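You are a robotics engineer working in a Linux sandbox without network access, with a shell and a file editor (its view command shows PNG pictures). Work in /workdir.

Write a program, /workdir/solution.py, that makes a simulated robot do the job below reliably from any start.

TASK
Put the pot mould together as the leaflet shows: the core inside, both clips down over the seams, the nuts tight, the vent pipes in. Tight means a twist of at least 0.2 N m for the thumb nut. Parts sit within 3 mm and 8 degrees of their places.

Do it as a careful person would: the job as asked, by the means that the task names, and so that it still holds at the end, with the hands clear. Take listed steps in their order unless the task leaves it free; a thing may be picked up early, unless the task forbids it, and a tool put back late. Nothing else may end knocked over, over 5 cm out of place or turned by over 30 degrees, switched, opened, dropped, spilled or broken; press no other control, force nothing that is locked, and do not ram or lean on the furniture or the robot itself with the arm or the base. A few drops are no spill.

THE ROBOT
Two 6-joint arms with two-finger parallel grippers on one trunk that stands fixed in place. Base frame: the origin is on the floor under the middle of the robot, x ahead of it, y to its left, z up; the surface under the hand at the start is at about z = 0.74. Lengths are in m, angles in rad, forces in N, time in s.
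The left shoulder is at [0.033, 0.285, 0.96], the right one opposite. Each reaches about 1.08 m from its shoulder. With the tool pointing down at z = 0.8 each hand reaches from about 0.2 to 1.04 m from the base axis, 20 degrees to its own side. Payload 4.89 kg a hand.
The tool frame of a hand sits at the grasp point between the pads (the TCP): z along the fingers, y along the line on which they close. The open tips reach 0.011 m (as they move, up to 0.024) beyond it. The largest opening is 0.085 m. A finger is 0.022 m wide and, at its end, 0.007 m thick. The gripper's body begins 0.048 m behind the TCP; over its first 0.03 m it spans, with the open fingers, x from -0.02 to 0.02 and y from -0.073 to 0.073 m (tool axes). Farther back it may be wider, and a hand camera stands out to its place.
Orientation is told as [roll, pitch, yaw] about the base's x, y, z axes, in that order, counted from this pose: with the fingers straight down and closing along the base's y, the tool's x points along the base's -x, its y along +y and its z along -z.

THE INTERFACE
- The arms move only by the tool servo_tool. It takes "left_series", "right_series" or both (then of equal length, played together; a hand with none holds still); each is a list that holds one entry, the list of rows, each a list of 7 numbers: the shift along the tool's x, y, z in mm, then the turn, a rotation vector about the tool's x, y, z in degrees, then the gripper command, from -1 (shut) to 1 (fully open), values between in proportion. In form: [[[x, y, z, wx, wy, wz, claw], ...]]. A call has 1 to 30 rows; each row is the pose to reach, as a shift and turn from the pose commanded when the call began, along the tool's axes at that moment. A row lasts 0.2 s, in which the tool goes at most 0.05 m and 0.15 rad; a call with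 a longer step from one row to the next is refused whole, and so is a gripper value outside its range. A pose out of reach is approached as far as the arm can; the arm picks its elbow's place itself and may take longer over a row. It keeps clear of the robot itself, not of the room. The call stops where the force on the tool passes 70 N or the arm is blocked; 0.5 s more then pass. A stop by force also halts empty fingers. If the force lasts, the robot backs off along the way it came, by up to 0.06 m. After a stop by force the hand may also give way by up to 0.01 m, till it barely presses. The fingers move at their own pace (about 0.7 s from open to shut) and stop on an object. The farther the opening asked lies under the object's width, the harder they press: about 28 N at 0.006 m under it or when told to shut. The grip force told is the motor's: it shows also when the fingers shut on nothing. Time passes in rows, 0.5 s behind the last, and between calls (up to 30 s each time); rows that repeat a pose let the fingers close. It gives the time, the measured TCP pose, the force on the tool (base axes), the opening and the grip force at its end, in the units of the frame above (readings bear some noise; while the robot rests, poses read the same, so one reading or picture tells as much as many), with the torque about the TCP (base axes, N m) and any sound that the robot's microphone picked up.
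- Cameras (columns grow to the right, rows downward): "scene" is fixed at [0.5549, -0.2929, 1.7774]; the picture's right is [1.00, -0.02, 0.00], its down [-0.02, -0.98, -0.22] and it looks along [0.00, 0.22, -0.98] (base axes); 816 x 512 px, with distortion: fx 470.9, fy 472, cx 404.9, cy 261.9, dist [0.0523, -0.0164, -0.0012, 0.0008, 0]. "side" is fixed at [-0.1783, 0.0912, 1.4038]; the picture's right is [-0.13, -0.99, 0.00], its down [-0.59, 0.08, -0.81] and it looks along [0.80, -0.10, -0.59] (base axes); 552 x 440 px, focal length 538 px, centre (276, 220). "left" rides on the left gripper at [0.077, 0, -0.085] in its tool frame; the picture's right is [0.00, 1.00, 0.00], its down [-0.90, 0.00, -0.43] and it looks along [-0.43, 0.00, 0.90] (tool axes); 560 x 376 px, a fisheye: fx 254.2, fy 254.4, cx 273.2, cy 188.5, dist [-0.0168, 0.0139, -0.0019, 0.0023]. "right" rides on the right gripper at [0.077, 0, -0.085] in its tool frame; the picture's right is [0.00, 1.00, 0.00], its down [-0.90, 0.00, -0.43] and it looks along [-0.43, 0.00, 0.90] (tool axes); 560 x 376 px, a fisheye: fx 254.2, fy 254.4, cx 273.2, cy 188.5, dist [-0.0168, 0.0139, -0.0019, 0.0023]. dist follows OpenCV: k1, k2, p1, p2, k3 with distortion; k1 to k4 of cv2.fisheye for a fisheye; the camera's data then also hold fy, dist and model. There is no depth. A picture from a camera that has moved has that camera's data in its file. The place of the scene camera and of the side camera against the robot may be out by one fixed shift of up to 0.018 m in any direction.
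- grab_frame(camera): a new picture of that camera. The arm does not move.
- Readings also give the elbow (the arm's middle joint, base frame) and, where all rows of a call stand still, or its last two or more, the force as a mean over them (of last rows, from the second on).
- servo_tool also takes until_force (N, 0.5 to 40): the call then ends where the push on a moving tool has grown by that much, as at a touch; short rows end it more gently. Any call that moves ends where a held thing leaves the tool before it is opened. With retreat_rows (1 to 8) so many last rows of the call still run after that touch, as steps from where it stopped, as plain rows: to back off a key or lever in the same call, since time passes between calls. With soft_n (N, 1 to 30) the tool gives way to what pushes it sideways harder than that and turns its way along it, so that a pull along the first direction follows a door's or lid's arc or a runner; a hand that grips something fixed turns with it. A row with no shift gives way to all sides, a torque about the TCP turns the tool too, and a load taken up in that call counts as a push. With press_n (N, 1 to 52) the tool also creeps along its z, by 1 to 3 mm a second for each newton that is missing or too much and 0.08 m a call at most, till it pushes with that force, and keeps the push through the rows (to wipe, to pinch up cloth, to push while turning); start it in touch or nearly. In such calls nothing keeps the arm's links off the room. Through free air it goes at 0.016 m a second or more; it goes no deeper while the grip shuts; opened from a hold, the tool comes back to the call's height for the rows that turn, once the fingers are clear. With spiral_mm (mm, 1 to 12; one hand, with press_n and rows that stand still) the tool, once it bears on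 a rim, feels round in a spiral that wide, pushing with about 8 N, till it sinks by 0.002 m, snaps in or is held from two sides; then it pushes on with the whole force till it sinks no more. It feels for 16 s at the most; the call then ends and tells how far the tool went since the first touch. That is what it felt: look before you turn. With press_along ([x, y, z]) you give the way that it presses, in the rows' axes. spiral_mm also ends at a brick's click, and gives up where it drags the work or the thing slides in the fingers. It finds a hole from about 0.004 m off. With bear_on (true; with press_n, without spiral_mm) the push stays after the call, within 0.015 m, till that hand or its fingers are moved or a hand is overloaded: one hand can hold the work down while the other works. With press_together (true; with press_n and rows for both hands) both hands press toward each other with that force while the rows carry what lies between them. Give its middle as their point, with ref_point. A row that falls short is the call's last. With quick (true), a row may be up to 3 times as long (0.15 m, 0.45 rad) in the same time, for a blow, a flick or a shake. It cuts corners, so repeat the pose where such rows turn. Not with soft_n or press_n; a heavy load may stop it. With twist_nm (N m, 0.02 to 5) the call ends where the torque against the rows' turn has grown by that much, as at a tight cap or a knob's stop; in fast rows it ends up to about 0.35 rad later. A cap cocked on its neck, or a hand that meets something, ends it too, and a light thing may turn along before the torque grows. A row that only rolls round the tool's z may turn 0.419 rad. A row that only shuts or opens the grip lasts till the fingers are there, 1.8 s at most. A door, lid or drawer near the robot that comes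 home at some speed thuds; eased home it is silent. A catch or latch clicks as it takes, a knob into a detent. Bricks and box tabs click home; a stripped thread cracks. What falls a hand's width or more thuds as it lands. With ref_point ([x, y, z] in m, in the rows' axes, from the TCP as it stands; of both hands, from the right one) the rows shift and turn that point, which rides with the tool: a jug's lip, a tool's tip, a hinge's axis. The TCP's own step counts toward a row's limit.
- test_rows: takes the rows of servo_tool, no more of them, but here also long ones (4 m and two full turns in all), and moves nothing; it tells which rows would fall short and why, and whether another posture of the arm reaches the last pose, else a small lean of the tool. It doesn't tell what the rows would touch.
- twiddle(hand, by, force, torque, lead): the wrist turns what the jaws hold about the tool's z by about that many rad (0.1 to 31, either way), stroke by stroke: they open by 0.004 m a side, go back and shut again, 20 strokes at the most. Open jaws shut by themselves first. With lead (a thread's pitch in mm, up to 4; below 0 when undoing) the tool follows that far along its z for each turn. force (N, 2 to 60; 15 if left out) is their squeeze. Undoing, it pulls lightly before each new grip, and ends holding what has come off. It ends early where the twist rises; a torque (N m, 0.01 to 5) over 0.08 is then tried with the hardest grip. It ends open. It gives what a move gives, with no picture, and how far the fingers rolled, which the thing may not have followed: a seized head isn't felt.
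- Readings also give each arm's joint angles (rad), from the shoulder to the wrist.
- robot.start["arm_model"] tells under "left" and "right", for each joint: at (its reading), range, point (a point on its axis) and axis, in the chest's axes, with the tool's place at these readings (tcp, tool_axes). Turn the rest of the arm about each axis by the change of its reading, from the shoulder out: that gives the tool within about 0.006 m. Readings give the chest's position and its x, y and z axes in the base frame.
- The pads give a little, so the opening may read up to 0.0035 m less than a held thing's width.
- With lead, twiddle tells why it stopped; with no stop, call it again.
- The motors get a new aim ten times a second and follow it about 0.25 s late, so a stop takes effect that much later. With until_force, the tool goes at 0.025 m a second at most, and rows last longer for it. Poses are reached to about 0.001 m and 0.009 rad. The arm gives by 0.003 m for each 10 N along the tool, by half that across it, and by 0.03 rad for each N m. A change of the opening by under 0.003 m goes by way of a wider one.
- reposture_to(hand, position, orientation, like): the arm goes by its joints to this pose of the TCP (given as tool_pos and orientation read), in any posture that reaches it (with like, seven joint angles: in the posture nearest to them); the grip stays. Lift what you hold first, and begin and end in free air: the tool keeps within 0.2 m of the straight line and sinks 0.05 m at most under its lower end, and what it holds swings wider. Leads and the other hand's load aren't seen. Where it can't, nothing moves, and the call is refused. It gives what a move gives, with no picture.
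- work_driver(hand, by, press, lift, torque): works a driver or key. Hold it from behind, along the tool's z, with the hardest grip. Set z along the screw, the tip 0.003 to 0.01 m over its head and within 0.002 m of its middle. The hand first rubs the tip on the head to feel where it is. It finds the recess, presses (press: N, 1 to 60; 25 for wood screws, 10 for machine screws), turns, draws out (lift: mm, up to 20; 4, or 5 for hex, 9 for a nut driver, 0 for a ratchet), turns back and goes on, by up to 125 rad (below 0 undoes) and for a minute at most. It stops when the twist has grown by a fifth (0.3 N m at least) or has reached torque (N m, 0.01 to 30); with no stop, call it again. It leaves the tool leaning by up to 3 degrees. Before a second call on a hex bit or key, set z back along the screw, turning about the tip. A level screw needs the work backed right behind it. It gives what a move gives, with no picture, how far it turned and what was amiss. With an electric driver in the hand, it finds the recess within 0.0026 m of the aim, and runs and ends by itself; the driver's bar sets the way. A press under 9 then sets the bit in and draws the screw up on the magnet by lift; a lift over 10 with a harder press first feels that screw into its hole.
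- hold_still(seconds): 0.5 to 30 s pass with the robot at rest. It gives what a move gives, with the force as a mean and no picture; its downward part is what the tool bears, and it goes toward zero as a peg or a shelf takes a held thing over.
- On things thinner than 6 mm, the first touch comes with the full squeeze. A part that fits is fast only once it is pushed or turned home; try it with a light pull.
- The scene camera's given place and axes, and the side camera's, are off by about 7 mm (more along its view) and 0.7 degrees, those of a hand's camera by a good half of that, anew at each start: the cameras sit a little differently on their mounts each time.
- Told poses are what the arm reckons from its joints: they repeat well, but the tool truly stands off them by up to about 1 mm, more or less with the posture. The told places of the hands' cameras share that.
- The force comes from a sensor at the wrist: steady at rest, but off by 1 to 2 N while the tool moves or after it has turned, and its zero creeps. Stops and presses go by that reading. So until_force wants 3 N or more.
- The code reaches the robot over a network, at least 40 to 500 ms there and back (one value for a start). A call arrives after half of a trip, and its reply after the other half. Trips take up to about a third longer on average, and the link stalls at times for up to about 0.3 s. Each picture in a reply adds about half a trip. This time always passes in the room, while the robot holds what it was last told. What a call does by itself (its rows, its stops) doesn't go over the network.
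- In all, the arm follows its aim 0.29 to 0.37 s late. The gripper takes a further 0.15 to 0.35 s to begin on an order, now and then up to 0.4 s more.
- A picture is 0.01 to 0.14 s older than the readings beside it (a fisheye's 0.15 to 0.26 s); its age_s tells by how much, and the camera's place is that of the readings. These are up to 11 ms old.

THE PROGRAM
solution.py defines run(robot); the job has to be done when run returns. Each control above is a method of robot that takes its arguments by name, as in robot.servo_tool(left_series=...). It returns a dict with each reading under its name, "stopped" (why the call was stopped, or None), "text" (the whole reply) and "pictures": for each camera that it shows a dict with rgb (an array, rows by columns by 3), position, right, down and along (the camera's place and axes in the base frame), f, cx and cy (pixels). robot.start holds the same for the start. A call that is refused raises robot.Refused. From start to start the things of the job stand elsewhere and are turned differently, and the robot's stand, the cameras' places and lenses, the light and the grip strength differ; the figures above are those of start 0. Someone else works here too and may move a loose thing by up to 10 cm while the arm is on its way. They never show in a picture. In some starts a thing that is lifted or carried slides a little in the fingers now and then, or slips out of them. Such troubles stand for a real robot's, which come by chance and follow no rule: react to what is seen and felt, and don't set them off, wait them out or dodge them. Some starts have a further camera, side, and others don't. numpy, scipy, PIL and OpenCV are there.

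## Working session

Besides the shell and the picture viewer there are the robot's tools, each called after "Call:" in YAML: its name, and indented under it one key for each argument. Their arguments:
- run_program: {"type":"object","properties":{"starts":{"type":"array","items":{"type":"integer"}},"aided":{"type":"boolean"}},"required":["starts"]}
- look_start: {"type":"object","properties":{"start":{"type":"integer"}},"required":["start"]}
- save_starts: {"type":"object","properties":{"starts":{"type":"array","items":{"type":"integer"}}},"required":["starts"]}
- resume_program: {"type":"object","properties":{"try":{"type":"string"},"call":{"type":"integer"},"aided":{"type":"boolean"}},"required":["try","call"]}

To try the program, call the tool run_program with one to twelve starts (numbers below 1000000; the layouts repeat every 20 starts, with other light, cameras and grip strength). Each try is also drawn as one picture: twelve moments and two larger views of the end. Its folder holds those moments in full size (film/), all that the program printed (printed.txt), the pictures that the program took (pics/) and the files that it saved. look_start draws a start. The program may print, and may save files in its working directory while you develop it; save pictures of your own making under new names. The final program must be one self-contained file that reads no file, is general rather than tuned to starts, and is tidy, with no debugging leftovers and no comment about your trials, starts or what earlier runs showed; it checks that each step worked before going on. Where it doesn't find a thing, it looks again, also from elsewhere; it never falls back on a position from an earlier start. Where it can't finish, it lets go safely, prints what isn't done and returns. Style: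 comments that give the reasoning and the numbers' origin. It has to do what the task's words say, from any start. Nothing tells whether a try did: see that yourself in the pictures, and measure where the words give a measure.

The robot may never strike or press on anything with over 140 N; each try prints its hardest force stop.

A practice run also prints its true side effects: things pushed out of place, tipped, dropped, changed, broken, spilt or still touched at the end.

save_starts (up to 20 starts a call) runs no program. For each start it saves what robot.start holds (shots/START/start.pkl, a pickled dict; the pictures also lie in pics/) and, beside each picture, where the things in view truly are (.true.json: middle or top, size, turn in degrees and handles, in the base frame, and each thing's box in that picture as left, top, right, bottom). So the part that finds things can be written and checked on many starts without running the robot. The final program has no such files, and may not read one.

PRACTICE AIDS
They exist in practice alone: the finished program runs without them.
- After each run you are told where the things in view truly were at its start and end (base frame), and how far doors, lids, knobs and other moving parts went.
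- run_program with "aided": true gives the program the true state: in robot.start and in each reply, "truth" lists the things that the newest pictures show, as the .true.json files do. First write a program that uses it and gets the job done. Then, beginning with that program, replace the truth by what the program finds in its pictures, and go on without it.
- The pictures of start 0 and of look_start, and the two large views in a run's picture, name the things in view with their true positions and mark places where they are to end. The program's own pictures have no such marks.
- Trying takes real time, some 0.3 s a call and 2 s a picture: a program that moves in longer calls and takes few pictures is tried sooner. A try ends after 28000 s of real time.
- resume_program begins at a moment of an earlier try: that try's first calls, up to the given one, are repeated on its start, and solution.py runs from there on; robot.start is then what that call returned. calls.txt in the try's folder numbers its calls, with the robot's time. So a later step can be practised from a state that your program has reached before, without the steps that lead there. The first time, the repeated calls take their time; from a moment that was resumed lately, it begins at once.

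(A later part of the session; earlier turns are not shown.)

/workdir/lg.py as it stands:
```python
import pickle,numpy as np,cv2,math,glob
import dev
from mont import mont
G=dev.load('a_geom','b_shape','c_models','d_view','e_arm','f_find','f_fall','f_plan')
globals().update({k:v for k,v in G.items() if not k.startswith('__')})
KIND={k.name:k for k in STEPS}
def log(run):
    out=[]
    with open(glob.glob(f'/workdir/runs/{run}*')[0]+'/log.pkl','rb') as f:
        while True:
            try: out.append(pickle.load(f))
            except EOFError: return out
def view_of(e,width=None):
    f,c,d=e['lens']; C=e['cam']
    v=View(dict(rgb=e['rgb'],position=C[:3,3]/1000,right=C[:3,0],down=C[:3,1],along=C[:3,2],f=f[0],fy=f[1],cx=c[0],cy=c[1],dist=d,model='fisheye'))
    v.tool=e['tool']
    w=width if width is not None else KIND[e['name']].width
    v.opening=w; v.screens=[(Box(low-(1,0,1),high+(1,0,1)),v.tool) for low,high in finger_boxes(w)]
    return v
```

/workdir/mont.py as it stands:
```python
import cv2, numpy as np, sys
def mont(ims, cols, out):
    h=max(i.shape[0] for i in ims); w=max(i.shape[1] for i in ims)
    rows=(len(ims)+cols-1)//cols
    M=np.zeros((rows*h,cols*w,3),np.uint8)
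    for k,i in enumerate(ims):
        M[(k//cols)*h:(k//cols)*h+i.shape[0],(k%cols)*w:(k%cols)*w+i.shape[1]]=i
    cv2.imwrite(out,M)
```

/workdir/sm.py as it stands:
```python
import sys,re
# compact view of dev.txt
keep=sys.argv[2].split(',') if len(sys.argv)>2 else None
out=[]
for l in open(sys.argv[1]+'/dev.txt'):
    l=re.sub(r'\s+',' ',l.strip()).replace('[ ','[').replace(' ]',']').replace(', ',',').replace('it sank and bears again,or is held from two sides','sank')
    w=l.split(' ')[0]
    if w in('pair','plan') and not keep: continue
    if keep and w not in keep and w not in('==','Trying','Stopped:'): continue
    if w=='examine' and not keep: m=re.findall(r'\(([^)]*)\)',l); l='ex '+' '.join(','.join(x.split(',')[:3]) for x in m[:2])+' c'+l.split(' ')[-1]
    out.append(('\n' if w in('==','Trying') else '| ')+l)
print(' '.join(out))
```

View /workdir/runs/016_start90/film.png

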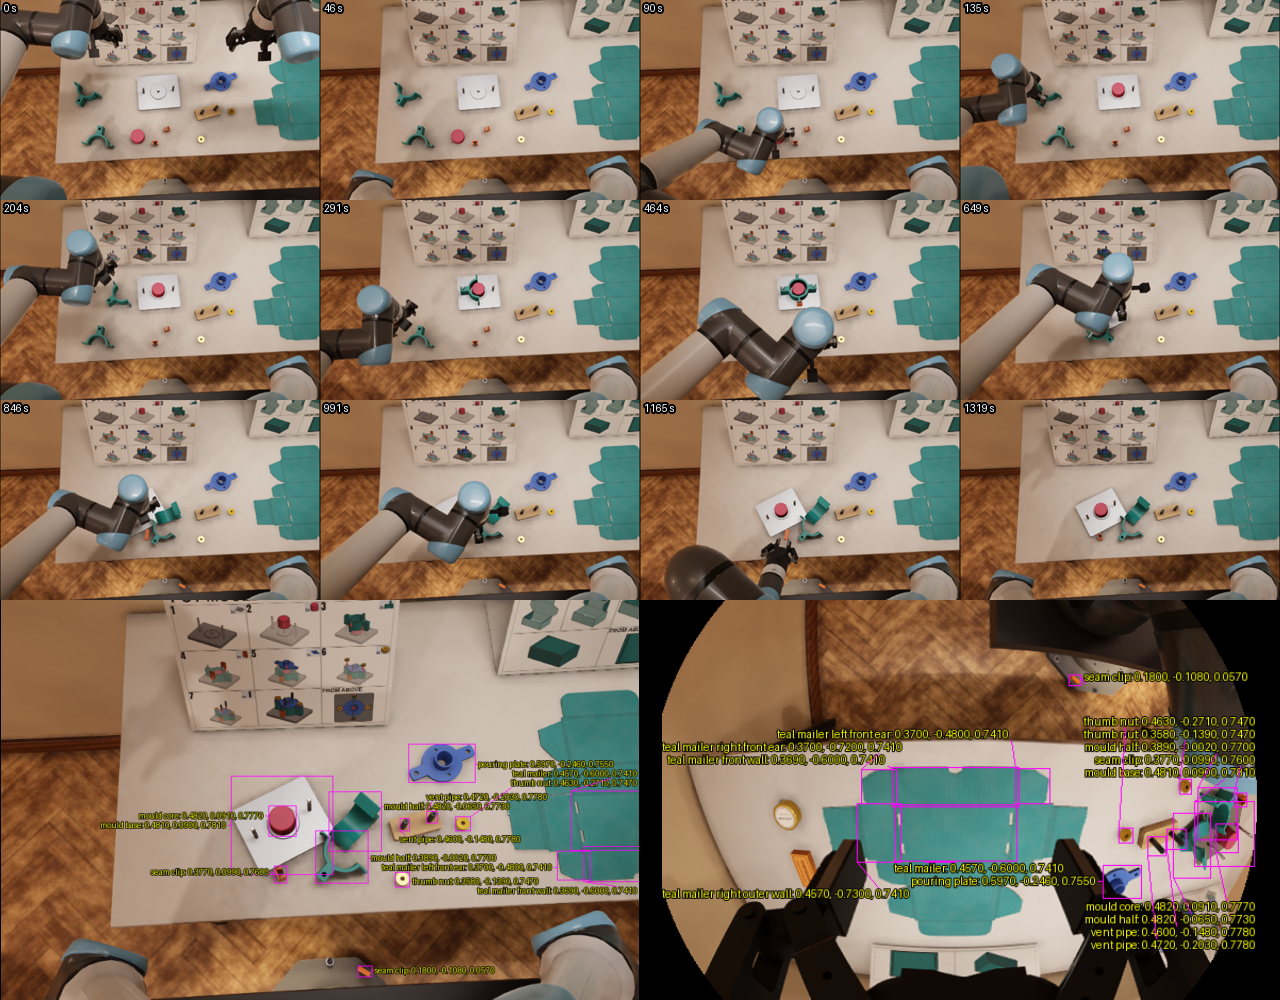

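```bash
cd /workdir && cat pv.py tr.py rp.py src/z_dev.py; grep -n "" runs/016_start90/calls.txt | sed -n 255,310p | cut -c1-220
```

```text
import sys,glob,cv2
from mont import mont
# pv.py out cols run:t<sec>[+n][/stride] ...  pictures from that time on (k-th picture = k-th grab_frame)
ims=[]
for a in sys.argv[3:]:
    run,c=a.split(':'); n=1; st=1
    if '/' in c: c,st=c.split('/'); st=int(st)
    if '+' in c: c,n=c.split('+'); n=int(n)
    d=glob.glob(f'runs/{run}*')[0]
    ts=[float(l.split()[1]) for l in open(d+'/calls.txt') if 'grab_frame' in l]
    fs=[f for k,f in sorted((int(f.split('/')[-1].split('_')[0]),f) for f in glob.glob(d+'/pics/*.png')) if k>0]
    assert len(ts)==len(fs),(len(ts),len(fs))
    for t,f in [x for x in zip(ts,fs) if x[0]>=float(c[1:])][::st][:n]:
        im=cv2.imread(f); im=cv2.resize(im,(560,376),interpolation=cv2.INTER_AREA) if im.shape[1]>560 else im
        cv2.putText(im,f'{run}:{t}',(4,14),0,.5,(0,255,255),1); ims.append(im)
mont(ims,int(sys.argv[2]),f'v/{sys.argv[1]}.png')
import sys,re
from lg import *
NAME={'mould core':'core','mould half':'half','seam clip':'clip','pouring plate':'plate','thumb nut':'nut','vent pipe':'pipe'}
for run in sys.argv[1:]:
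    L=log(run); seen=[]
    for e in L:
        for t in e['truth'] or []:
            if t['name'] in NAME and 'tilt' in t: seen.append((NAME[t['name']],np.array(t['centre'])*1000,t['tilt']))
    for l in open(glob.glob(f'/workdir/runs/{run}*')[0]+'/dev.txt'):
        if l.startswith('=='): k=l.split()[1]; tm=l.split()[-1]
        if l.startswith('   lies'):
            m=re.findall(r'\(([^)]*)\)',l); p=np.array(l.split('[')[-1].strip()[:-1].split(),float)
            d,t=min((round(float(np.linalg.norm(c-p)),1),t) for n,c,t in seen if n==k)
            print(k,tm,m[0].split(', ')[1:],'true',t,'d',d,end=' | ')
    print()
"""pictures of a run as Views"""
from lg import *
import json
def pics(run):
    d=glob.glob(f'/workdir/runs/{run}*')[0]
    ts=[float(l.split()[1]) for l in open(d+'/calls.txt') if 'grab_frame' in l]
    fs=[f for k,f in sorted((int(f.split('/')[-1].split('_')[0]),f) for f in glob.glob(d+'/pics/*.png')) if k>0]
    return list(zip(ts,fs))
def load(f):
    j=json.load(open(f[:-4]+'.json')); j['rgb']=cv2.imread(f)[...,::-1].copy(); return j
def at(run,t): return next(f for tt,f in pics(run) if tt>=t-0.01)


import pickle
np.set_printoptions(precision=1, suppress=True, linewidth=200, legacy="1.25")
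SKIP_NUTS = __SKIP__
TRUTH = []
def LOG(stage, name, view, pose):
    with open("log.pkl", "ab") as f:
        pickle.dump(dict(stage=stage, name=name, rgb=view.rgb, cam=view.pose, tool=view.tool, pose=pose, lens=(view.focal, view.centre, view.dist), truth=TRUTH[-1] if TRUTH else None, n=len(TRUTH)), f)
DROP = __DROP__
if DROP:
    _insert, _fit_part, _state = Job.insert, Job.fit_part, {}
    def fit_part(self, *a):
        _state.setdefault("dice", np.random.default_rng(int(abs(self.bench.base[:2, 3].sum()) * 1000)))
        _state["due"] = _state["dice"].random() < DROP
        _fit_part(self, *a)
    def insert(self, seat, wary):
        if _state["due"]:
            _state["due"] = False
            path = self.bench.route(self.arm, self.goal(seat), carry(self.hold.pose, self.hold.part.kind.shape.outside[::3]))
            f = _state["dice"].uniform(0.35, 1)
            n = max(2, int(len(path) * f))
            self.arm.go(*path[:n], step=20, halts=False)
            print("   INJECT", round(f, 2), place_of(inv(self.bench.base) @ self.arm.aim @ self.hold.pose))
            self.arm.grip(self.hold.width + 8)
            self.arm.play([self.arm.aim] * 4)
            raise Trouble("injected drop")
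        _insert(self, seat, wary)
    Job.insert, Job.fit_part = insert, fit_part
_run = run
def run(robot):
    class Spy:
        start, Refused = robot.start, robot.Refused
        def __getattr__(self, name):
            def call(**k):
                d = getattr(robot, name)(**k)
                if name == "grab_frame": TRUTH.append(d.get("truth"))
                elif name == "test_rows" and "every row" not in d["text"]: print("   rows", d["text"][17:110])
                elif name == "servo_tool" and "short by" in d["text"]: print("   short", [l[:160] for l in d["text"].split("\n") if "short by" in l])
                return d
            return call
    import sys, traceback
    out = sys.stdout; sys.stdout = open("dev.txt", "w", buffering=1)
    try: _run(Spy())
    except Exception: traceback.print_exc(file=sys.stdout)
    sys.stdout = out
    print("".join(l for l in open("dev.txt") if not l.startswith(("  ", "==", "cal")) and "injected" not in l)[-500:])
255:255 564.4 s test_rows
256:256 567.7 s servo_tool
257:257 568.0 s grab_frame
258:258 574.4 s test_rows
259:259 581.3 s servo_tool
260:260 582.6 s servo_tool
261:261 586.7 s servo_tool
262:262 588.4 s servo_tool
263:263 588.7 s grab_frame
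264:264 590.8 s servo_tool
265:265 591.2 s test_rows
266:266 597.8 s servo_tool
267:267 598.1 s grab_frame
268:268 604.0 s servo_tool
269:269 608.3 s servo_tool
270:270 614.8 s servo_tool
271:271 621.6 s servo_tool
272:272 627.2 s servo_tool
273:273 629.9 s servo_tool
274:274 630.2 s grab_frame
275:275 632.3 s test_rows
276:276 638.1 s servo_tool
277:277 640.6 s servo_tool
278:278 642.5 s servo_tool
279:279 643.8 s servo_tool
280:280 644.1 s test_rows
281:281 649.2 s servo_tool
282:282 649.5 s grab_frame
283:283 650.0 s test_rows
284:284 653.3 s servo_tool
285:285 653.6 s grab_frame
286:286 654.1 s test_rows
287:287 657.4 s servo_tool
288:288 657.7 s grab_frame
289:289 658.1 s test_rows
290:290 661.5 s servo_tool
291:291 661.8 s grab_frame
292:292 665.4 s test_rows
293:293 671.0 s servo_tool
294:294 675.0 s servo_tool
295:295 675.3 s grab_frame
296:296 675.8 s test_rows
297:297 679.1 s servo_tool
298:298 679.4 s grab_frame
299:299 679.9 s test_rows
300:300 683.2 s servo_tool
301:301 683.6 s grab_frame
302:302 684.0 s test_rows
303:303 687.3 s servo_tool
304:304 687.7 s grab_frame
305:305 695.9 s test_rows
306:306 701.2 s servo_tool
307:307 702.5 s servo_tool
308:308 705.8 s servo_tool
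309:309 707.3 s servo_tool
310:310 707.6 s grab_frame
```

```bash
cd /workdir && python3 sm.py runs/016_start77 | cut -c1-900 | head -40
```

```text
| cal right [1. 4.6 -0.9] [-3. 2.2 -3.6] 0.75 | cal left [-1.2 -2.2 -8.5] [-3.4 4.2 -6.5] 0.83 
== core t 73 | high base 0.81 833 | ex  c0.99 | ex  c1.0 | held [0.3 -1.2 30.] 0.67 w 52.2 | in hand [-0. 0. 0.1] -0.1 0.81 | base [-1.4 0.3] 0.73 428 | in hand [0.1 0. 0.1] 0.2 0.71 | base [0.3 0.] 0.67 407 | down [0.5 -0.2 0.1] | press [0.6 -0.2 0.] | base [-0.2 -0.1] 0.77 497 | after [0.4 -0.2 0.9 0.] 0.65 1.0 
== half t 130 | high base 0.73 734 | ex  c0.99 | ex  c0.96 | held [-57.1 -0.9 38.6] 0.92 w 20.0 | in hand [-0.2 0. -0.4] -0.5 0.75 | base [1.6 -0.1] 0.78 469 | down [-0. 0.4 57.5] | spiral [0.4 0.1 -0.5] ank and bears again,or is held from two side | press [0.4 -0.1 -0.6] | base [0.1 -0.3] 0.88 493 | after [0.1 -0.7 0.4 0.] 0.89 0.98 
== half t 184 | high base 0.87 1193 | ex  c0.93 | ex  c0.96 | held [-58.1 0.1 38.2] 0.93 w 20.0 | in hand [4.4 0. 15.8] 10.2 0.23 
Trying again: the half has shifted in the fingers. 
== half t 234 | peak [318.9 149.8 772.2] 1.08 | peak [401.6 168.2 772.2] 0.21 | peak [263.8 214.1 772.2] 0.15 | peak [263.8 85.5 763.] 0.12 | lies [(6.22,0.91,180),(6.15,0.91,0),(1.73,0.28,6)] [316.8 157.6 765.] | move left seat [58. 0. 38.] 20 leans 0 0 | held [-57.8 -0.5 38.7] 0.92 w 20.0 | in hand [-0. -0. -0.] -0.1 0.74 | base [-0.8 0.6] 0.79 566 | down [0.6 0.3 68.5] | spiral [0.2 2.9 57.4] ank and bears again,or is held from two side | spiral [-0.2 1. -0.5] None | press [-0.2 1.1 -0.6] | base [0.1 -0.1] 0.73 549 | after [-0.6 0.4 -0.1 -0.] 0.99 1.0 
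== clip t 355 | high base 0.9 1531 | ex  c0.98 | ex  c1.0 | held [-1.3 -0.8 31.7] 0.82 w 21.5 | in hand [0.1 0. 0.1] 0.2 0.93 | base [0.3 -0.] 0.78 775 | down [0.1 0. -0.4] | press [0.2 -0.1 -0.5] | base [-0.1 0.2] 0.77 823 | after [0.4 0.9 -0.3 -0.] 0.98 0.95 
== clip t 403 | high base 0.84 1718 | ex  c0.94 | ex  c0.99 | held [-0.3 -0.6 32.5] 0.65 w 21.5 | INJECT 0.7 [45.6 39.5 106.8] 
Trying again: injected drop. 
== clip t 439 | base [-0.1 -0.4] 0.82 1671 | peak [564.4 92.4 778.] 1.08 | peak [360.4 296.4 770.] 0.6 | peak [328.4 308.4 750.] 0.5 | peak [380.4 328.4 774.] 0.4 | base [0.3 0.1] 0.83 1542 | lies [(4.74,0.83,1),(2.06,0.42,165)] [562.9 93.2 774.6] | move left (array([486.3,203.8,740.]),0) [0. -6.8 36.4] 21.5 leans 23 22 | held [7.9 -0.6 36.2] 0.83 w 21.5 
== clip t 532 | peak [486.8 203.7 762.] 1.04 | peak [718.8 243.7 774.] 0.26 | lies [(4.97,0.83,0),(2.19,0.44,169)] [486.2 203.6 760.5] | move left seat [0. 0. 32.] 21.5 leans 0 0 | held [-1.3 -0.5 32.4] 0.81 w 21.5 | in hand [-0.1 0. 0.1] -0.5 0.92 | base [-0.6 -0.3] 0.63 1678 | down [0.1 0.1 49.8] | spiral [5.2 2.2 -0.4] ank and bears again,or is held from two side | in hand [0.1 -0. 0.4] 0.6 0.35 | base [0.2 0.3] 0.31 1668 
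Trying again: the mould's base is not to be seen. 
== clip t 715 | peak [355.3 315.2 806.] 0.33 | peak [487.3 207.2 758.] 0.19 | peak [719.3 243.2 778.] 0.28 | peak [319.3 295.2 754.] 0.13 | lies [(1.61,0.39,97),(1.32,0.35,107),(1.28,0.36,87)] [324.5 340.2 767.2] | lies [(2.53,0.64,0),(0.83,0.27,169)] [485.4 202.8 760.5] | move left seat [0. 0. 32.] 21.5 leans 0 0 | held [-1.4 0.1 32.3] 0.26 w 21.5 | in hand [-0.4 0. -0.3] -1.8 0.47 | base [0.3 -0.2] 0.41 1661 | down [0.3 -0.3 0.1] | press [0.5 -0.4 -0.1] | base [-0.1 0.4] 0.42 1612 | after [1.9 -1.2 -0.5 -0.] 0.82 0.95 
== plate t 830 | high base 0.44 1774 | ex  c0.99 | ex  c0.98 | held [-0.2 -1.4 34.1] 0.54 w 35.9 | INJECT 0.35 [-214.5 19. 39.1] 
Trying again: injected drop. 
== plate t 869 | peak [714.1 -121. 763.4] 2.24 | peak [629.8 -139.7 763.4] 0.47 | peak [798.3 -102.3 754.] 0.3 | peak [657.9 -55.5 763.4] 0.22 | lies [(5.51,0.77,7),(5.48,0.76,7),(5.48,0.76,7)] [712.6 -123.1 762.1] | lies [(5.54,0.76,7),(5.5,0.76,7),(0.0,0.0,173)] [712.8 -123.3 763.] | move right seat [0. 0. 34.] 36 leans 7 0 | held [-0.4 -1.2 34.] 0.62 w 35.9 | in hand [-0. 0. 0.1] -0.1 0.75 | base [-1. -0.5] 0.59 805 | down [-0.2 0.5 8.5] | spiral [-0.6 2.1 -7.7] ank and bears again,or is held from two side | press [-0.6 2.1 -7.7] | in hand [-0. 0. 0.1] -0.1 0.74 | base [-0.1 0.1] 0.59 764 | down [-0.1 0.4 8.1] | spiral [0.4 1.8 -7.3] ank and bears again,or is held from two side | press [0.4 1.9 -7.4] | in hand [-0. 0. 0.1] -0.1 0.76 | base [-0.3 0.3] 0.6 791 | down [0.4 0.3 8.2] | spiral [0.9 1.2 -7.6] ank and bears again,or is held from two side | press [0.8 1.1 -7.7] | in hand [-0. 
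Trying again: the plate does not go into its place. 
== plate t 1029 | peak [715.5 -121.1 763.4] 2.25 | peak [631.2 -139.8 763.4] 0.49 | peak [799.7 -102.3 754.] 0.28 | peak [659.3 -55.5 763.4] 0.24 | lies [(5.44,0.76,7),(5.43,0.75,7),(5.42,0.76,7)] [712.3 -122.5 762.2] | lies [(5.5,0.76,7),(5.49,0.76,7),(5.49,0.76,7)] [712.3 -122.6 763.] | move right seat [0. 0. 34.] 36 leans 7 0 | held [-0.7 -1.2 33.9] 0.61 w 35.9 | in hand [-0. -0. 0.1] -0.1 0.78 | base [-0. -0.1] 0.56 814 | down [-0. 0. 8.4] | spiral [-0.7 1.3 -7.7] ank and bears again,or is held from two side | press [-0.7 1.3 -7.7] | in hand [-0. 0. 0.1] -0.1 0.73 | base [0.1 -0.4] 0.6 783 | down [0.1 0.6 8.1] | spiral [0.8 1.2 -7.7] ank and bears again,or is held from two side | press [0.8 1.2 -7.7] | in hand [-0. 0. 0.1] -0.1 0.77 | base [-0.1 0.2] 0.56 809 | down [0.2 0.5 8.3] | spiral [0.7 1.3 -7.8] ank and bears again,or is held from two side | press [0.8 1.3 -7.8] | in hand [-0
Trying again: the plate does not go into its place. 
== plate t 1194 | peak [716.1 -120.3 763.4] 2.27 | peak [631.8 -139. 763.4] 0.5 | peak [800.3 -101.6 754.] 0.29 | peak [659.9 -54.8 763.4] 0.25 | lies [(5.44,0.76,7),(5.43,0.76,7),(5.42,0.76,7)] [712.9 -121.8 762.1] | lies [(5.55,0.77,7),(5.54,0.76,7),(5.53,0.76,7)] [712.9 -121.8 762.9] | move right (array([380.1,136.9,740.]),0) [-3.3 0. 34.2] 36 leans 10 15 | held [4.9 -1.3 34.2] 0.57 w 35.9 
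== plate t 1284 | peak [383.1 140. 763.4] 1.96 | peak [298.9 121.3 754.] 0.31 | peak [467.4 121.3 754.] 0.28 | peak [327. 205.5 754.] 0.18 | lies [(6.32,0.87,0),(6.32,0.87,0),(6.31,0.87,0)] [381.9 138.4 755.3] | move left seat [0. 0. 34.] 36 leans 0 0 | held [0.1 -0.5 34.7] 0.64 w 35.9 | in hand [-0. 0. 0.1] -0.1 0.82 | base [1.1 -0.] 0.66 866 | down [0.1 0.3 -2.7] | press [0.2 0.5 -8.3] | in hand [-0. 0. 0.1] -0.1 0.82 | base [0.2 -0.1] 0.65 872 | down [-0.2 0.2 -3.6] | press [-0. 0.3 -8.3] | in hand [-0. 0. 0.1] -0.1 0.83 | base [0. -0.1] 0.66 878 | down [0.3 0.4 7.8] | spiral [0.1 1.7 -8.1] ank and bears again,or is held from two side | press [0.1 1.7 -8.2] | in hand [-0. 0. 0.1] -0.1 0.83 | base [-0.3 0.2] 0.64 857 | down [0.2 -0.3 18.] | spiral [0.2 1.5 -8.1] ank and bears again,or is held from two side | press [0.3 1.5 -8.1] 
Trying again: the plate does not go into its place. 
== plate t 1450 | peak [384.8 139.7 763.4] 1.95 | peak [300.6 120.9 754.] 0.33 | peak [469. 120.9 754.] 0.28 | peak [328.6 205.2 754.] 0.18 | lies [(6.19,0.86,0),(6.18,0.86,0),(0.0,0.0,180)] [382.2 137.2 755.2] | move left seat [0. 0. 34.] 36 leans 0 0 | held [0. -0.5 34.6] 0.67 w 35.9 | in hand [-0. 0. 0.1] -0.1 0.79 | base [0.2 0.1] 0.68 873 | down [-0. 0. -2.9] | press [-0. 0.1 -8.2] | in hand [-0. 0. 0.1] -0.1 0.79 | base [0.1 -0.1] 0.65 880 | down [0.3 -0.1 8.] | spiral [0.6 0.8 -8.2] ank and bears again,or is held from two side | press [0.7 0.8 -8.2] | in hand [-0. 0. 0.1] -0.1 0.81 | base [0.2 -0.1] 0.67 883 | down [0.2 0.4 -3.1] | press [0.1 0.4 -8.2] | in hand [-0. 0. 0.1] -0.1 0.8 | base [-0.4 0.2] 0.66 887 | down [-0.5 -0.2 8.] | spiral [0.4 0.1 -8.2] ank and bears again,or is held from two side | press [0.4 0.1 -8.2] 
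Trying again: the plate does not go into its place. 
== plate t 1596 | peak [385.5 138.7 763.4] 1.92 | peak [301.3 119.9 754.] 0.33 | peak [469.8 119.9 754.] 0.26 | peak [329.4 204.2 754.] 0.19 | lies [(6.29,0.87,0),(6.29,0.87,0),(6.25,0.87,0)] [383.2 136.2 755.5] | move left seat [0. 0. 34.] 36 leans 0 0 | held [0. -0.5 34.7] 0.61 w 35.9 | in hand [-0. 0. 0.1] -0.1 0.6 | base [0.2 -0.3] 0.64 872 | down [-0.1 -0.1 7.2] | spiral [0.1 -0.3 -7.7] ank and bears again,or is held from two side | press [0.3 -0.3 -7.9] | in hand [0.5 0. 0.1] 1.6 0.58 | base [0.1 -0.1] 0.66 875 | down [0.4 0.2 7.5] | spiral [0.2 0.7 -8.5] ank and bears again,or is held from two side | press [0.3 0.7 -8.6] | in hand [0.6 0. 0.1] 1.9 0.57 | base [0.3 0.1] 0.66 892 | down [-0.3 0.1 7.5] | spiral [-0.8 0.5 -7.8] ank and bears again,or is held from two side | press [-0.6 0.3 -8.] | in hand [1.2 0. -0.2] 4.0 0.52 | base [-0.3 0.] 0.65 1009 | down [0.2 0.4 -3.] | press [0
Trying again: the plate does not go into its place. 
== plate t 1748 | peak [385.8 135.5 763.4] 1.92 | peak [301.6 116.8 754.] 0.32 | peak [470. 116.8 754.] 0.28 | peak [367.1 51.3 754.] 0.19 | lies [(6.29,0.87,0),(6.28,0.87,0),(6.26,0.87,0)] [383.8 131.9 755.2] | move left seat [0. 0. 34.] 36 leans 0 0 | held [-0.1 -0.5 34.5] 0.71 w 35.9 | in hand [-0. 0. 0.1] -0.1 0.79 | base [0. 0.2] 0.66 867 | down [0.1 0.2 -3.3] | press [0.3 0.3 -8.2] | in hand [-0. 0. 0.1] -0.1 0.78 | base [-0.1 -0.] 0.68 870 | down [-0.1 0. -3.9] | press [-0.2 -0.1 -8.] | in hand [-0. -0. 0.1] -0.1 0.8 | base [0.2 -0.2] 0.68 868 | down [0.5 0.1 17.9] | spiral [-0.3 0.5 -8.2] ank and bears again,or is held from two side | press [-0.3 0.5 -8.2] | in hand [-0. 0. 0.1] -0.1 0.81 | base [-0.1 0.1] 0.67 866 | down [0.3 -0.3 18.5] | spiral [0.6 0.7 -8.1] ank and bears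 again,or is held from two side | press [0.6 0.7 -8.1] 
Trying again: the plate does not go into its place. 
== plate t 1907 | peak [386.5 134.3 763.4] 1.91 | peak [302.3 115.6 754.] 0.32 | peak [470.8 115.6 754.] 0.26 | peak [330.4 199.8 754.] 0.18 | lies [(6.28,0.87,0),(6.27,0.87,0),(6.26,0.87,0)] [384.1 131.7 755.2] | move left seat [0. 0. 34.] 36 leans 0 0 | held [-0.1 -0.5 34.2] 0.64 w 35.9 | in hand [-0. 0. 0.1] -0.1 0.79 | base [-0.2 0.] 0.66 872 | down [0.5 -0. 7.8] | spiral [-0.1 1.1 -8.] ank and bears again,or is held from two side | press [-0.1 1.1 -8.1] | in hand [0.1 0. 0.1] 0.2 0.77 | base [0. 0.] 0.67 879 | down [0.3 -0.2 18.] | spiral [-0.3 1.7 -8.3] ank and bears again,or is held from two side | press [-0.3 1.7 -8.3] | in hand [0.1 0. 0.1] 0.2 0.79 | base [0.1 -0.3] 0.67 859 | down [0.1 0.7 -2.7] | press [0.2 0.7 -8.4] | in hand [0.1 0. 0.1] 0.2 0.78 | base [-0.1 0.3] 0.64 888 | down [-0.1 0.5 -2.8] | press [-0.2 0.3 -8.5] 
Trying again: the plate does not go into its place. 
== plate t 2069 | peak [386.5 132.5 763.4] 1.92 | peak [302.2 113.8 754.] 0.32 | peak [470.7 113.8 754.] 0.26 | peak [330.3 198. 754.] 0.18 | lies [(6.24,0.86,0),(6.21,0.86,0),(6.2,0.86,0)] [384.1 130.3 755.1] | move left seat [0. 0. 34.] 36 leans 0 0 | held [0.8 -0.4 34.4] 0.6 w 35.9 | in hand [-0. 0.1 6.4] -0.1 0.57 | base [-0.1 -0.1] 0.67 871 | down [0.8 0.8 -3.5] | press [0.8 0.2 -8.5] | in hand [-0. 0. 6.4] -0.1 0.56 | base [0.1 -0.2] 0.65 878 | down [-0.1 -0. 6.1] | spiral [0.2 -0.2 -7.5] ank and bears again,or is held from two side | press [0.3 -0.2 -7.7] | in hand [1.3 -0. 6.6] 4.0 0.58 | base [0.1 0.2] 0.69 892 | down [0.4 0.4 -3.1] | press [0.1 0.2 -9.] | in hand [1.7 -0. 6.] 4.4 0.6 | base [-0.2 0.] 0.63 988 | down [0. -0.4 6.7] | spiral [-0.5 1.4 -9.1] None | press [-0.4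 1.4 -9.1] 
Trying again: the plate does not go into its place. 
== plate t 2265 | peak [386.2 130.4 763.4] 1.93 | peak [302. 111.7 754.] 0.33 | peak [470.4 111.7 754.] 0.29 | peak [367.5 46.2 754.] 0.18 | lies [(6.28,0.87,0),(6.27,0.87,0),(6.27,0.87,0)] [384.6 127. 755.5] | move left seat [0. 0. 34.] 36 leans 0 0 | held [-0.3 -0.5 34.7] 0.57 w 35.9 | in hand [-0. 0. 0.1] -0.1 0.61 | base [-0.2 -0.3] 0.69 871 | down [-0.2 -0.2 6.6] | spiral [0.1 0.2 -8.1] ank and bears again,or is held from two side | press [0.1 0.2 -8.2] | in hand [0.7 0. 4.6] 1.9 0.57 | base [-0.1 0.2] 0.66 888 | down [0.2 -0.1 7.4] | spiral [-0.9 0.9 -8.1] ank and bears again,or is held from two side | press [-0.8 0.9 -8.3] | in hand [0.9 -0.1 4.6] 2.3 0.57 | base [0. -0.1] 0.67 966 | down [0.1 0.6 -2.6] | press [0.2 0.4 -3.] | base [-0. 0.] 0.73 1042 | after [-1.3 0.3 -5.3 -0.] 0.75 0.95 
Trying again: the plate does not seem to be in its place. 
== plate t 2442 | base [-0.1 0.3] 0.51 1795 | peak [623.4 74.4 819.5] 1.52 | peak [829.3 139.9 782.1] 0.34 | peak [642.1 -9.8 819.5] 0.19 | peak [557.9 130.6 819.5] 0.16 | base [0.2 -0.1] 0.48 1800 | lies [(5.55,0.8,0),(5.54,0.8,0),(5.53,0.8,0)] [621.3 72. 811.4] | move left seat [0. 0. 34.] 36 leans 0 0 | held [1.1 -0.5 33.9] 0.67 w 35.9 | in hand [-0. 0. 0.1] -0.1 0.81 | base [-0.1 -0.1] 0.65 862 | down [0.1 -0.5 18.6] | spiral [-0.3 0.9 -7.8] ank and bears again,or is held from two side | press [-0.3 0.9 -7.8] | in hand [-0. 0. 0.1] -0.1 0.8 | base [-0. -0.] 0.69 848 | down [-0. 0.4 -3.] | press [0.1 0.3 -8.] | in hand [-0. 0. 0.1] -0.1 0.81 | base [-0. 0.] 0.67 856 | down [0.1 -0.1 8.2] | spiral [0.1 1.3 -7.9] ank and bears again,or is held from two side | press [0.2 1.3 -7.9] | in hand [-0. 0. 0.1] -0.1 0.81 | base [0.2 -0.] 0.64 843 | down [0.5 0. 18.5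] | spiral [-0.7 0.6 -7.6] ank
Trying again: the plate does not go into its place. | Stopped: a plate could not be fitted. Not done: plate,nut,pipe.
```

```bash
cd /workdir && cat lg.py; python3 - <<'E'
from lg import *
for run,lo in (('016_start90',0),('016_start77',0)):
    L=log(run)
    for e in L:
        if e['name']=='clip' and e['stage'] in('hover','after','shut'):
            print(run,e['stage'],e['n'],[(t['name'][-4:],np.round(np.array(t['centre'])*1000).astype(int).tolist(),t.get('tilt'),t.get('turn')) for t in e['truth'] if t['name'] in('mould half','seam clip','mould base')])
E
grep -n "grab_frame" runs/016_start77/calls.txt | awk '$2>560 && $2<720' | tr '\n' ' '
```

```text
import pickle,numpy as np,cv2,math,glob
import dev
from mont import mont
G=dev.load('a_geom','b_shape','c_models','d_view','e_arm','f_find','f_fall','f_plan')
globals().update({k:v for k,v in G.items() if not k.startswith('__')})
KIND={k.name:k for k in STEPS}
def log(run):
    out=[]
    with open(glob.glob(f'/workdir/runs/{run}*')[0]+'/log.pkl','rb') as f:
        while True:
            try: out.append(pickle.load(f))
            except EOFError: return out
def view_of(e,width=None):
    f,c,d=e['lens']; C=e['cam']
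    v=View(dict(rgb=e['rgb'],position=C[:3,3]/1000,right=C[:3,0],down=C[:3,1],along=C[:3,2],f=f[0],fy=f[1],cx=c[0],cy=c[1],dist=d,model='fisheye'))
    v.tool=e['tool']
    w=width if width is not None else KIND[e['name']].width
    v.opening=w; v.screens=[(Box(low-(1,0,1),high+(1,0,1)),v.tool) for low,high in finger_boxes(w)]
    return v
016_start90 shut 46 [('base', [562, 18, 781], 0, None), ('half', [564, -18, 779], 0, None), ('clip', [403, -8, 760], 0, None), ('half', [561, 54, 779], 0, None), ('clip', [351, 41, 760], 0, None)]
016_start90 shut 55 [('base', [562, 18, 781], 0, None), ('half', [564, -18, 779], 0, None), ('clip', [493, 14, 774], 1, None), ('half', [561, 54, 779], 0, None), ('clip', [351, 41, 760], 0, None)]
016_start90 hover 56 [('base', [562, 18, 781], 0, None), ('half', [564, -18, 779], 0, None), ('clip', [506, 16, 848], 0, None), ('half', [561, 54, 779], 0, None), ('clip', [351, 41, 760], 0, None)]
016_start90 after 57 [('base', [562, 18, 781], 0, None), ('half', [564, -18, 779], 0, None), ('clip', [506, 16, 774], 0, None), ('half', [561, 54, 779], 0, None), ('clip', [351, 41, 760], 0, None)]
016_start90 shut 64 [('base', [562, 18, 781], 0, None), ('half', [564, -18, 779], 0, None), ('clip', [506, 16, 774], 0, None), ('half', [561, 54, 779], 0, None), ('clip', [351, 41, 760], 0, None)]
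016_start90 shut 73 [('base', [562, 18, 781], 0, None), ('half', [564, -18, 779], 0, None), ('clip', [506, 16, 774], 0, None), ('half', [561, 54, 779], 0, None), ('clip', [439, 74, 760], 0, None)]
016_start90 hover 74 [('base', [562, 18, 781], 0, None), ('half', [564, -18, 779], 0, None), ('clip', [506, 16, 774], 0, None), ('half', [561, 54, 779], 0, None), ('clip', [618, 18, 845], 0, None)]
016_start90 shut 84 [('base', [475, 92, 781], 0, None), ('half', [385, 79, 786], 21, None), ('clip', [415, 83, 774], 0, None), ('half', [431, 128, 833], 13, None), ('clip', [446, 63, 812], 18, None)]
016_start90 shut 93 [('base', [475, 92, 781], 0, None), ('half', [385, 84, 776], 17, None), ('clip', [417, 89, 774], 0, None), ('half', [429, 129, 833], 15, None), ('clip', [444, 63, 804], 17, None)]
016_start90 shut 143 [('base', [481, 90, 781], 0, None), ('half', [482, -65, 773], 90, None), ('clip', [387, 73, 751], 90, None), ('half', [389, -2, 770], 170, None), ('clip', [180, -108, 57], 90, None)]
016_start77 shut 44 [('base', [622, 73, 781], 0, None), ('half', [640, 42, 779], 0, None), ('clip', [490, 31, 760], 0, None), ('half', [604, 105, 779], 0, None), ('clip', [528, 330, 760], 0, None)]
016_start77 hover 45 [('base', [622, 73, 781], 0, None), ('half', [640, 42, 779], 0, None), ('clip', [490, 31, 760], 0, None), ('half', [604, 105, 779], 0, None), ('clip', [571, 45, 849], 0, None)]
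016_start77 after 46 [('base', [622, 73, 781], 0, None), ('half', [640, 42, 779], 0, None), ('clip', [490, 31, 760], 0, None), ('half', [604, 104, 779], 0, None), ('clip', [571, 45, 774], 0, None)]
016_start77 shut 50 [('base', [622, 73, 781], 0, None), ('half', [640, 42, 779], 0, None), ('clip', [491, 31, 760], 0, None), ('half', [604, 104, 779], 0, None), ('clip', [571, 45, 774], 0, None)]
016_start77 shut 59 [('base', [622, 73, 781], 0, None), ('half', [640, 42, 779], 0, None), ('clip', [563, 93, 774], 0, None), ('half', [604, 104, 779], 0, None), ('clip', [571, 45, 774], 0, None)]
016_start77 shut 68 [('base', [622, 73, 781], 0, None), ('half', [640, 42, 779], 0, None), ('clip', [486, 204, 760], 0, None), ('half', [604, 104, 779], 0, None), ('clip', [571, 45, 774], 0, None)]
016_start77 hover 69 [('base', [622, 73, 781], 0, None), ('half', [640, 42, 779], 0, None), ('clip', [669, 101, 848], 0, None), ('half', [604, 104, 779], 0, None), ('clip', [571, 45, 774], 0, None)]
016_start77 hover 70 [('base', [622, 73, 781], 0, None), ('half', [640, 42, 838], 1, None), ('clip', [674, 102, 847], 0, None), ('half', [605, 104, 838], 1, None), ('clip', [572, 44, 774], 0, None)]
016_start77 shut 90 [('base', [622, 73, 781], 0, None), ('half', [442, 153, 765], 0, None), ('clip', [486, 204, 760], 0, None), ('half', [422, 222, 765], 0, None), ('clip', [572, 44, 774], 0, None)]
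016_start77 hover 91 [('base', [622, 73, 781], 0, None), ('half', [523, 157, 765], 0, None), ('clip', [670, 100, 848], 0, None), ('half', [518, 233, 765], 0, None), ('clip', [572, 44, 774], 0, None)]
016_start77 after 92 [('base', [622, 73, 781], 0, None), ('half', [523, 157, 765], 0, None), ('clip', [671, 99, 774], 0, None), ('half', [518, 233, 765], 0, None), ('clip', [572, 44, 774], 0, None)]
226:226 563.8 s grab_frame 229:229 568.0 s grab_frame 232:232 572.1 s grab_frame 235:235 576.1 s grab_frame 241:241 595.4 s grab_frame 245:245 605.2 s grab_frame 250:250 631.6 s grab_frame 252:252 637.8 s grab_frame 254:254 645.9 s grab_frame 256:256 655.8 s grab_frame 258:258 665.4 s grab_frame 260:260 676.0 s grab_frame 262:262 683.5 s grab_frame 264:264 691.5 s grab_frame 
```

```bash
cd /workdir && cat src/c_models.py src/f_plan.py
```

```text
def half_outline():
    side = np.vstack([[[72, 10]], arc(41, math.asin(10 / 41), math.acos(2.9 / 41)),
                      [[2.9, 49], [5.8, 59], [0, 59]]])
    return np.vstack([side, arc(34.3, math.pi / 2, -math.pi / 2), side[::-1] * (1, -1)])


def clip_outline(lead_in):
    jaw = np.array([[7.1 + lead_in, 3.3 + lead_in], [3.9 + lead_in, -7.4], [11, -7.4], [11, 7.4]])
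    return np.vstack([jaw, jaw[::-1] * (-1, 1)])


def plate_outline():
    reach = math.asin(13 / 41.8)
    side = np.vstack([arc(6, 0, math.pi / 2, (67, 7)), arc(41.8, reach, math.pi - reach),
                      arc(6, math.pi / 2, math.pi, (-67, 7))])
    return np.vstack([side, -side])


# Sizes in mm, measured by fitting these shapes to close-ups. Each part's origin is on its
# underside: the halves' on the pot's axis, the others' in their middle.
STUDS = ((60, 0), (-60, 0))
VENTS = ((0, 30), (0, -30))
BASE = Shape(prism(slab(85, 72, 8), 0, 14), prism(ring(33.9), 14, 18), ((18, ring(4.7)), (36, ring(4.3))),
             *((*prism(ring(3.9, at), 14, 80.7), (82.7, ring(3, at))) for at in STUDS), spacing=2)
CORE = Shape(((0, ring(27.1)), (35.2, ring(25.6)), (38, ring(23.9))), prism(bore(6.5), 0, 20))
HALF = Shape(prism(half_outline(), 0, 50), prism(bore(4.75, STUDS[0]), 0, 50))
CLIP = Shape(((0, clip_outline(1.5)), *prism(clip_outline(0), 3, 37), (40, clip_outline(1.5))), spacing=1)
PLATE = Shape(prism(plate_outline(), 0, 8), prism(ring(19), 8, 30), prism(bore(16.4), 20, 30),
              *(prism(bore(4.7, at), 0, 8) for at in STUDS), *(prism(bore(3.4, at), 0, 8) for at in VENTS))
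NUT = Shape(prism(ring(9), 0, 5.4), prism(ring(13), 5.4, 15), prism(bore(4.3), 0, 15), spacing=1)
PIPE = Shape(((0, ring(2.2)), (8, ring(3))), prism(ring(5.8), 8, 53), spacing=1)
RACK = Shape(prism(slab(50, 22, 6), 0, 20))


# ---------------------------------------------------------------- what stands where, and how to move it

OPEN = 14  # mm by which the fingers open beyond a part's width
LEAN = 1.06  # rad; a hand that leans farther brings its wrist down to the table
HOPELESS = 15  # a strain from which on the hand would hit something
THREAD = 6.7  # mm that a nut stands over its seat when it rests on the start of the thread


class Move:
    """One way to move a part, to a seat (in the base's frame) or else to a rest on the table.

    grip: the tool in the part's frame. width: what the fingers then span. start: the part's pose.
    """

    def __init__(self, arm, grip, width, start, seat=None, rest=None):
        self.arm, self.grip, self.width, self.start, self.seat, self.rest = arm, grip, width, start, seat, rest


class Bench:
    """What is known to stand on the table."""

    def __init__(self):
        self.base = None
        self.fitted = []  # (kind, pose in the base's frame)
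        self.loose = []  # things seen lying about: leads for the search, and obstacles
        self.homes = []  # places where parts were laid out

    def mould(self):
        return [(BASE, self.base)] + [(kind.shape, self.base @ pose) for kind, pose in self.fitted]

    def bodies(self):
        return self.mould() + [thing.body() for thing in self.loose]

    def obstacles(self):
        return np.vstack([carry(pose, shape.outside) for shape, pose in self.bodies()])

    def top_near(self, place, within):
        points = self.obstacles()
        return points[np.linalg.norm(points[:, :2] - place[:2], axis=1) < within, 2].max(initial=TABLE)

    def behind(self, places):
        """How far places may be behind the base, toward the leaflet; the table may be turned by 0.8 rad."""
        return ((places[..., :2] - self.base[:2, 3]) @ arc(1, -0.8, 0.8).T).max(-1)

    def in_front(self, place, limit):
        """The place, drawn back till it is no more than so far behind the base."""
        spot = place[:2]
        for way in arc(1, -0.8, 0.8):
            spot = spot - way * max(0, (spot - self.base[:2, 3]) @ way - limit)
        return spot

    def rests(self, part):
        """Whether the table or something known is right under the part."""
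        foot = carry(part.pose, part.kind.shape.corners)[:, 2].min()
        return foot < self.top_near(part.middle(), part.kind.shape.radius) + 8

    def missing(self, kind):
        return kind.count - sum(other is kind for other, _ in self.fitted)

    def free_seats(self, kind):
        taken = [pose for other, pose in self.fitted if other is kind]
        return [seat for seat in (kind.seat, turn(z=math.pi) @ kind.seat)
                if not any(kind.same(seat, pose, 10, math.pi) for pose in taken)]

    def seat_of(self, part):
        """The free seat that the part is already in, if any. A nut may be anywhere on its stud."""
        kind, pose = part.kind, inv(self.base) @ part.pose
        rise, limits = (THREAD / 2, (8, 0.3)) if kind.shape is NUT else (0, (2.6, 0.13))
        return next((seat for seat in self.free_seats(kind) if kind.same(pose, shift(z=rise) @ seat, *limits)), None)

    def spot(self, view, kind, near, within):
        """Loose standing things of one kind in a picture. A pipe, seen end-on, is found by way of its rack."""
        things = sightings(view, PIPE_RACK if kind.shape is PIPE else kind, near, within)
        if kind.shape is PIPE:
            racks = [(locate(view, [rack.body()], (3, 3, 0.1), (5, 3, 2, 1.5))[0], rack.score) for rack in things[:2]]
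            things = [Thing(kind, [pose @ hole], score) for pose, score in racks for hole in RACK_HOLES
                      if not view.fisheye or colour_share([view], kind, pose @ hole, [(RACK, pose)]) > 0.4]
        return [thing for thing in things if (np.abs(carry(inv(self.base), thing.middle())[:2]) > BASE.high[:2]).any()]

    def note(self, view):
        """Brings the list of loose things up to date. The work area reaches 520 mm from the base."""
        for kind in filter(self.missing, (*STEPS, PIPE_RACK)):
            things = self.spot(view, kind, place_of(self.base), 520)
            for thing in things:
                self.forget(kind, thing.middle(), 40)
            self.loose += things

    def forget(self, kind, place, within):
        self.loose = [thing for thing in self.loose if thing.kind is not kind or norm(thing.middle() - place) > within]

    def route(self, arm, target, load):
        """Poses that bring a load (points in the tool's frame) over its target.

        The way is low and leads round the mould, so that a slip is a short fall onto bare table.
        It swings out neither toward the leaflet nor toward the table's near edge.
        """
        def cells(points):
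            return tuple(np.moveaxis(np.clip((points[..., :2] + (0, 800)) // 4, 0, 399).astype(int), -1, 0))

        points, relief = self.obstacles(), np.full((400, 400), TABLE)
        np.maximum.at(relief, cells(points), points[:, 2])
        # Things are taken as 20 mm wider all round.
        relief = ndimage.maximum_filter(relief, footprint=np.hypot(*np.indices((11, 11)) - 5) < 5.5)
        hand = points_in(hand_boxes(arm.width()), 4)
        line = np.array([arm.aim] + arm.line(arm.aim, target, 12))
        a, b, t = line[0, :2, 3], line[-1, :2, 3], np.linspace(0, 1, len(line))[:, None]
        routes = []
        for via in [(a + b) / 2, *ring(min(220, norm(a - b)), b)[::3]]:
            path = line.copy()
            path[:, :2, 3] = (1 - t) ** 2 * a + 2 * t * (1 - t) * via + t ** 2 * b
            if (self.behind(path[:, :2, 3]).max() > max(self.behind(a), self.behind(b), 60) + 10
                    or path[:, 0, 3].min() < min(a[0], b[0], 380) - 10):
                continue
            loads, hands = (np.array([carry(pose, points) for pose in path]) for points in (load, hand))
            # 24 mm leave room for a part that has slid down in the fingers.
            rise = np.maximum((relief[cells(loads)] - loads[..., 2]).max(1) + 24,
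                              (relief[cells(hands)] - hands[..., 2]).max(1) + 10)
            heights = ndimage.maximum_filter1d(path[:, 2, 3] + rise, 3)
            heights = np.minimum(np.maximum.accumulate(heights), np.maximum.accumulate(heights[::-1])[::-1])
            falls = loads[..., 2].min(1) + heights - path[:, 2, 3] - TABLE
            risks = 30 + falls + 2 * (relief[cells(loads.mean(1))] - TABLE)
            routes.append((np.linalg.norm(np.diff(path[:, :2, 3], axis=0), axis=1) @ risks[1:],
                           [at_height(pose, z) for pose, z in zip(path, heights)]))
        routes = [path for _, path in ranked(routes)]
        return next((path for path in routes if arm.reaches(*path[::-(len(path) // 7 + 1)][::-1])), routes[0])

    def strain(self, arm, tool, width, points):
        """How bad a pose is: too near other things, past the wrist's range, camera or wrist toward the leaflet."""
        room, lean, awkward = room_for(tool, width + OPEN, points), tilt_of(tool @ DOWN), 0
        if lean > 0.4:
            housings = arm.housings(tool)
            room = min(room, cdist(housings, points).min() - 70, housings[:, 2].min() - TABLE - 90)
            # Far out the arm can only lean the hand toward itself, and close in only away from itself.
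            awkward = (max(0, self.behind(housings[0]) - max(150, self.behind(place_of(tool)))) / 10
                       + abs(norm(housings[0, :2] - arm.root) - 550) / 80)
        return (2 * max(0, 5 - room) + 30 * (abs(arm.wrist(tool)) > WRIST - 0.8 * lean)
                + 0.6 * abs(wrap(yaw_of(tool @ DOWN))) + awkward)

    def next_strain(self, arm, kind, rest, points):
        """The strain of taking a part again from this rest: from above, or if it lies, leaning toward its top."""
        tools = []
        for pose in (rest @ alike for alike in kind.alike):
            if tilt_of(pose) < 0.1:
                tools += [pose @ spin @ kind.grip @ turn(z=flip) for spin in kind.spins(4) for flip in (0, math.pi)]
            elif tilt_of(rest) > 0.1:
                top = turn(z=math.atan2(pose[1, 2], pose[0, 2]))
                tools.append(shift(*carry(pose, kind.shape.middle)) @ top @ turn(y=0.8) @ DOWN @ shift(z=-20))
        return min(HOPELESS, *(self.strain(arm, tool, kind.width, points) for tool in tools))

    def fittings(self, arms, part):
        """Moves that take a standing part straight to a seat, best first. The first arm is preferred."""
        kind, points, moves = part.kind, self.obstacles(), []
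        starts = [part.pose @ spin for spin in kind.spins(24)]
        seats = [seat @ spin for seat in self.free_seats(kind) for spin in kind.spins(24)]
        for arm, grip in itertools.product(arms, (kind.grip, kind.grip @ turn(z=math.pi))):
            first, start = ranked((self.strain(arm, start @ grip, kind.width, points), start) for start in starts)[0]
            second, seat = ranked((self.strain(arm, self.base @ seat @ grip, kind.width, points)
                                   + norm(carry(self.base @ seat, kind.shape.middle) - part.middle()) / 60, seat)
                                  for seat in seats)[0]
            stretch = max(0, norm(part.pose[:2, 3] - arm.root) - 650) / 40
            if first < HOPELESS or not part.studied:
                moves.append((first + second + stretch + 3 * (arm is not arms[0]),
                              Move(arm, grip, kind.width, start, seat)))
        print("   plan", sorted(round(m[0], 1) for m in moves))  #dev
        return [move for _, move in ranked(moves)]

    def rescues(self, arm, part):
        """Moves that take a fallen part by any pinch and set it down upright, or else as near to that as can be.

        A pipe does not stand by itself, so upright it goes straight into a vent.
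        """
        kind, shape, points = part.kind, part.kind.shape, self.obstacles()
        feet = np.array([-alike[2, :3] for alike in kind.alike])
        for down in sorted(unit(np.vstack([feet, kind.downs])), key=lambda down: -(feet @ down).max()):
            if shape is PIPE and down[2] < -0.9:
                seats = [seat @ spin for seat in self.free_seats(kind) for spin in kind.spins(24)]
                ends = [(0, self.base @ seat, seat) for seat in seats]
            else:
                lying = aligning(down, -Z)
                lying = shift(*-carry(lying, shape.middle)[:2], TABLE + (shape.corners @ down).max()) @ lying
                rests = [shift(*place) @ turn(z=yaw) @ lying
                         for place in self.clearings(arm, part, points) for yaw in np.arange(0, math.tau, 0.4)]
                ends = [(self.next_strain(arm, kind, rest, points), rest, None) for rest in rests]
            for grip, width in self.pinches(arm, part, points, down):
                options = ranked((later + strain, Move(arm, grip, width, part.pose, seat, pose)) for later, pose, seat in ends
                                 if (strain := self.strain(arm, pose @ grip, width, points)) < HOPELESS)
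                yield from (move for _, move in options[:6:2])

    def pinches(self, arm, part, points, down):
        """Grips (with their widths) that take the part as it lies and can set it down on this side, best first."""
        kind, shape, found = part.kind, part.kind.shape, []
        floor = max(TABLE, carry(part.pose, shape.corners)[:, 2].min())
        sole = math.inf if shape is PIPE and down[2] < -0.9 else (shape.corners @ down).max()
        points = points[np.linalg.norm(points - part.middle(), axis=1) < 330]
        for (middle, line, width), spin, angle in itertools.product(
                kind.pinches, kind.spins(12), np.radians(np.arange(0, 360, 7.5))):
            pinch = spin @ shift(*middle) @ aligning(Y, line) @ turn(y=angle)
            leans = np.arccos(np.clip([-part.pose[2, :3] @ pinch[:3, 2], down @ pinch[:3, 2]], -1, 1))
            for flip in (turn(), turn(z=math.pi)) if leans.max() < LEAN else ():
                options = []
                # The pinch may lie nearer to the pads' edge or tip, where it holds less well.
                for across, depth in itertools.product((0, 4, -4, 8, -8), (16, 10, 6, 3)):
                    grip = pinch @ flip @ shift(across, 0, depth - tip_reach(width))
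                    hand = carry(grip, points_in(hand_boxes(width)))
                    room = min(carry(part.pose, hand)[:, 2].min() - floor, sole - (hand @ down).max())
                    if room > 1 and all(room_for(grip, width + gap, shape.outside) > 0 for gap in (7, OPEN)):
                        options.append((abs(across) / 3 + 12 / depth + max(0, 3 - room), grip))
                options = ranked((cost + strain, grip) for cost, grip in ranked(options)[:6]
                                 if (strain := self.strain(arm, part.pose @ grip, width, points)) < HOPELESS)
                # A pinch far from the part's middle lets its weight turn it.
                found += [(cost + 3 * leans @ leans + norm(middle - shape.middle) / 15, (grip, width))
                          for cost, grip in options[:1]]
        return [option for _, option in ranked(found)]

    def clearings(self, arm, part, points):
        """The best places to set a part down. Between a part's home and the base there is sure to be table."""
        here, scored = part.middle()[:2], []
        for place in [here] + [home + f * (self.base[:2, 3] - home) for home in self.homes for f in (0, 0.2, 0.4)]:
            room = np.linalg.norm(points[:, :2] - place, axis=1).min() - part.kind.shape.radius
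            stretch = max(0, abs(norm(place - arm.root) - 550) - 130)
            if room > 10:
                scored.append((0.05 * norm(place - here) + 0.3 * stretch - min(room, 70), place))
        return [place for _, place in ranked(scored)[:3]]
```

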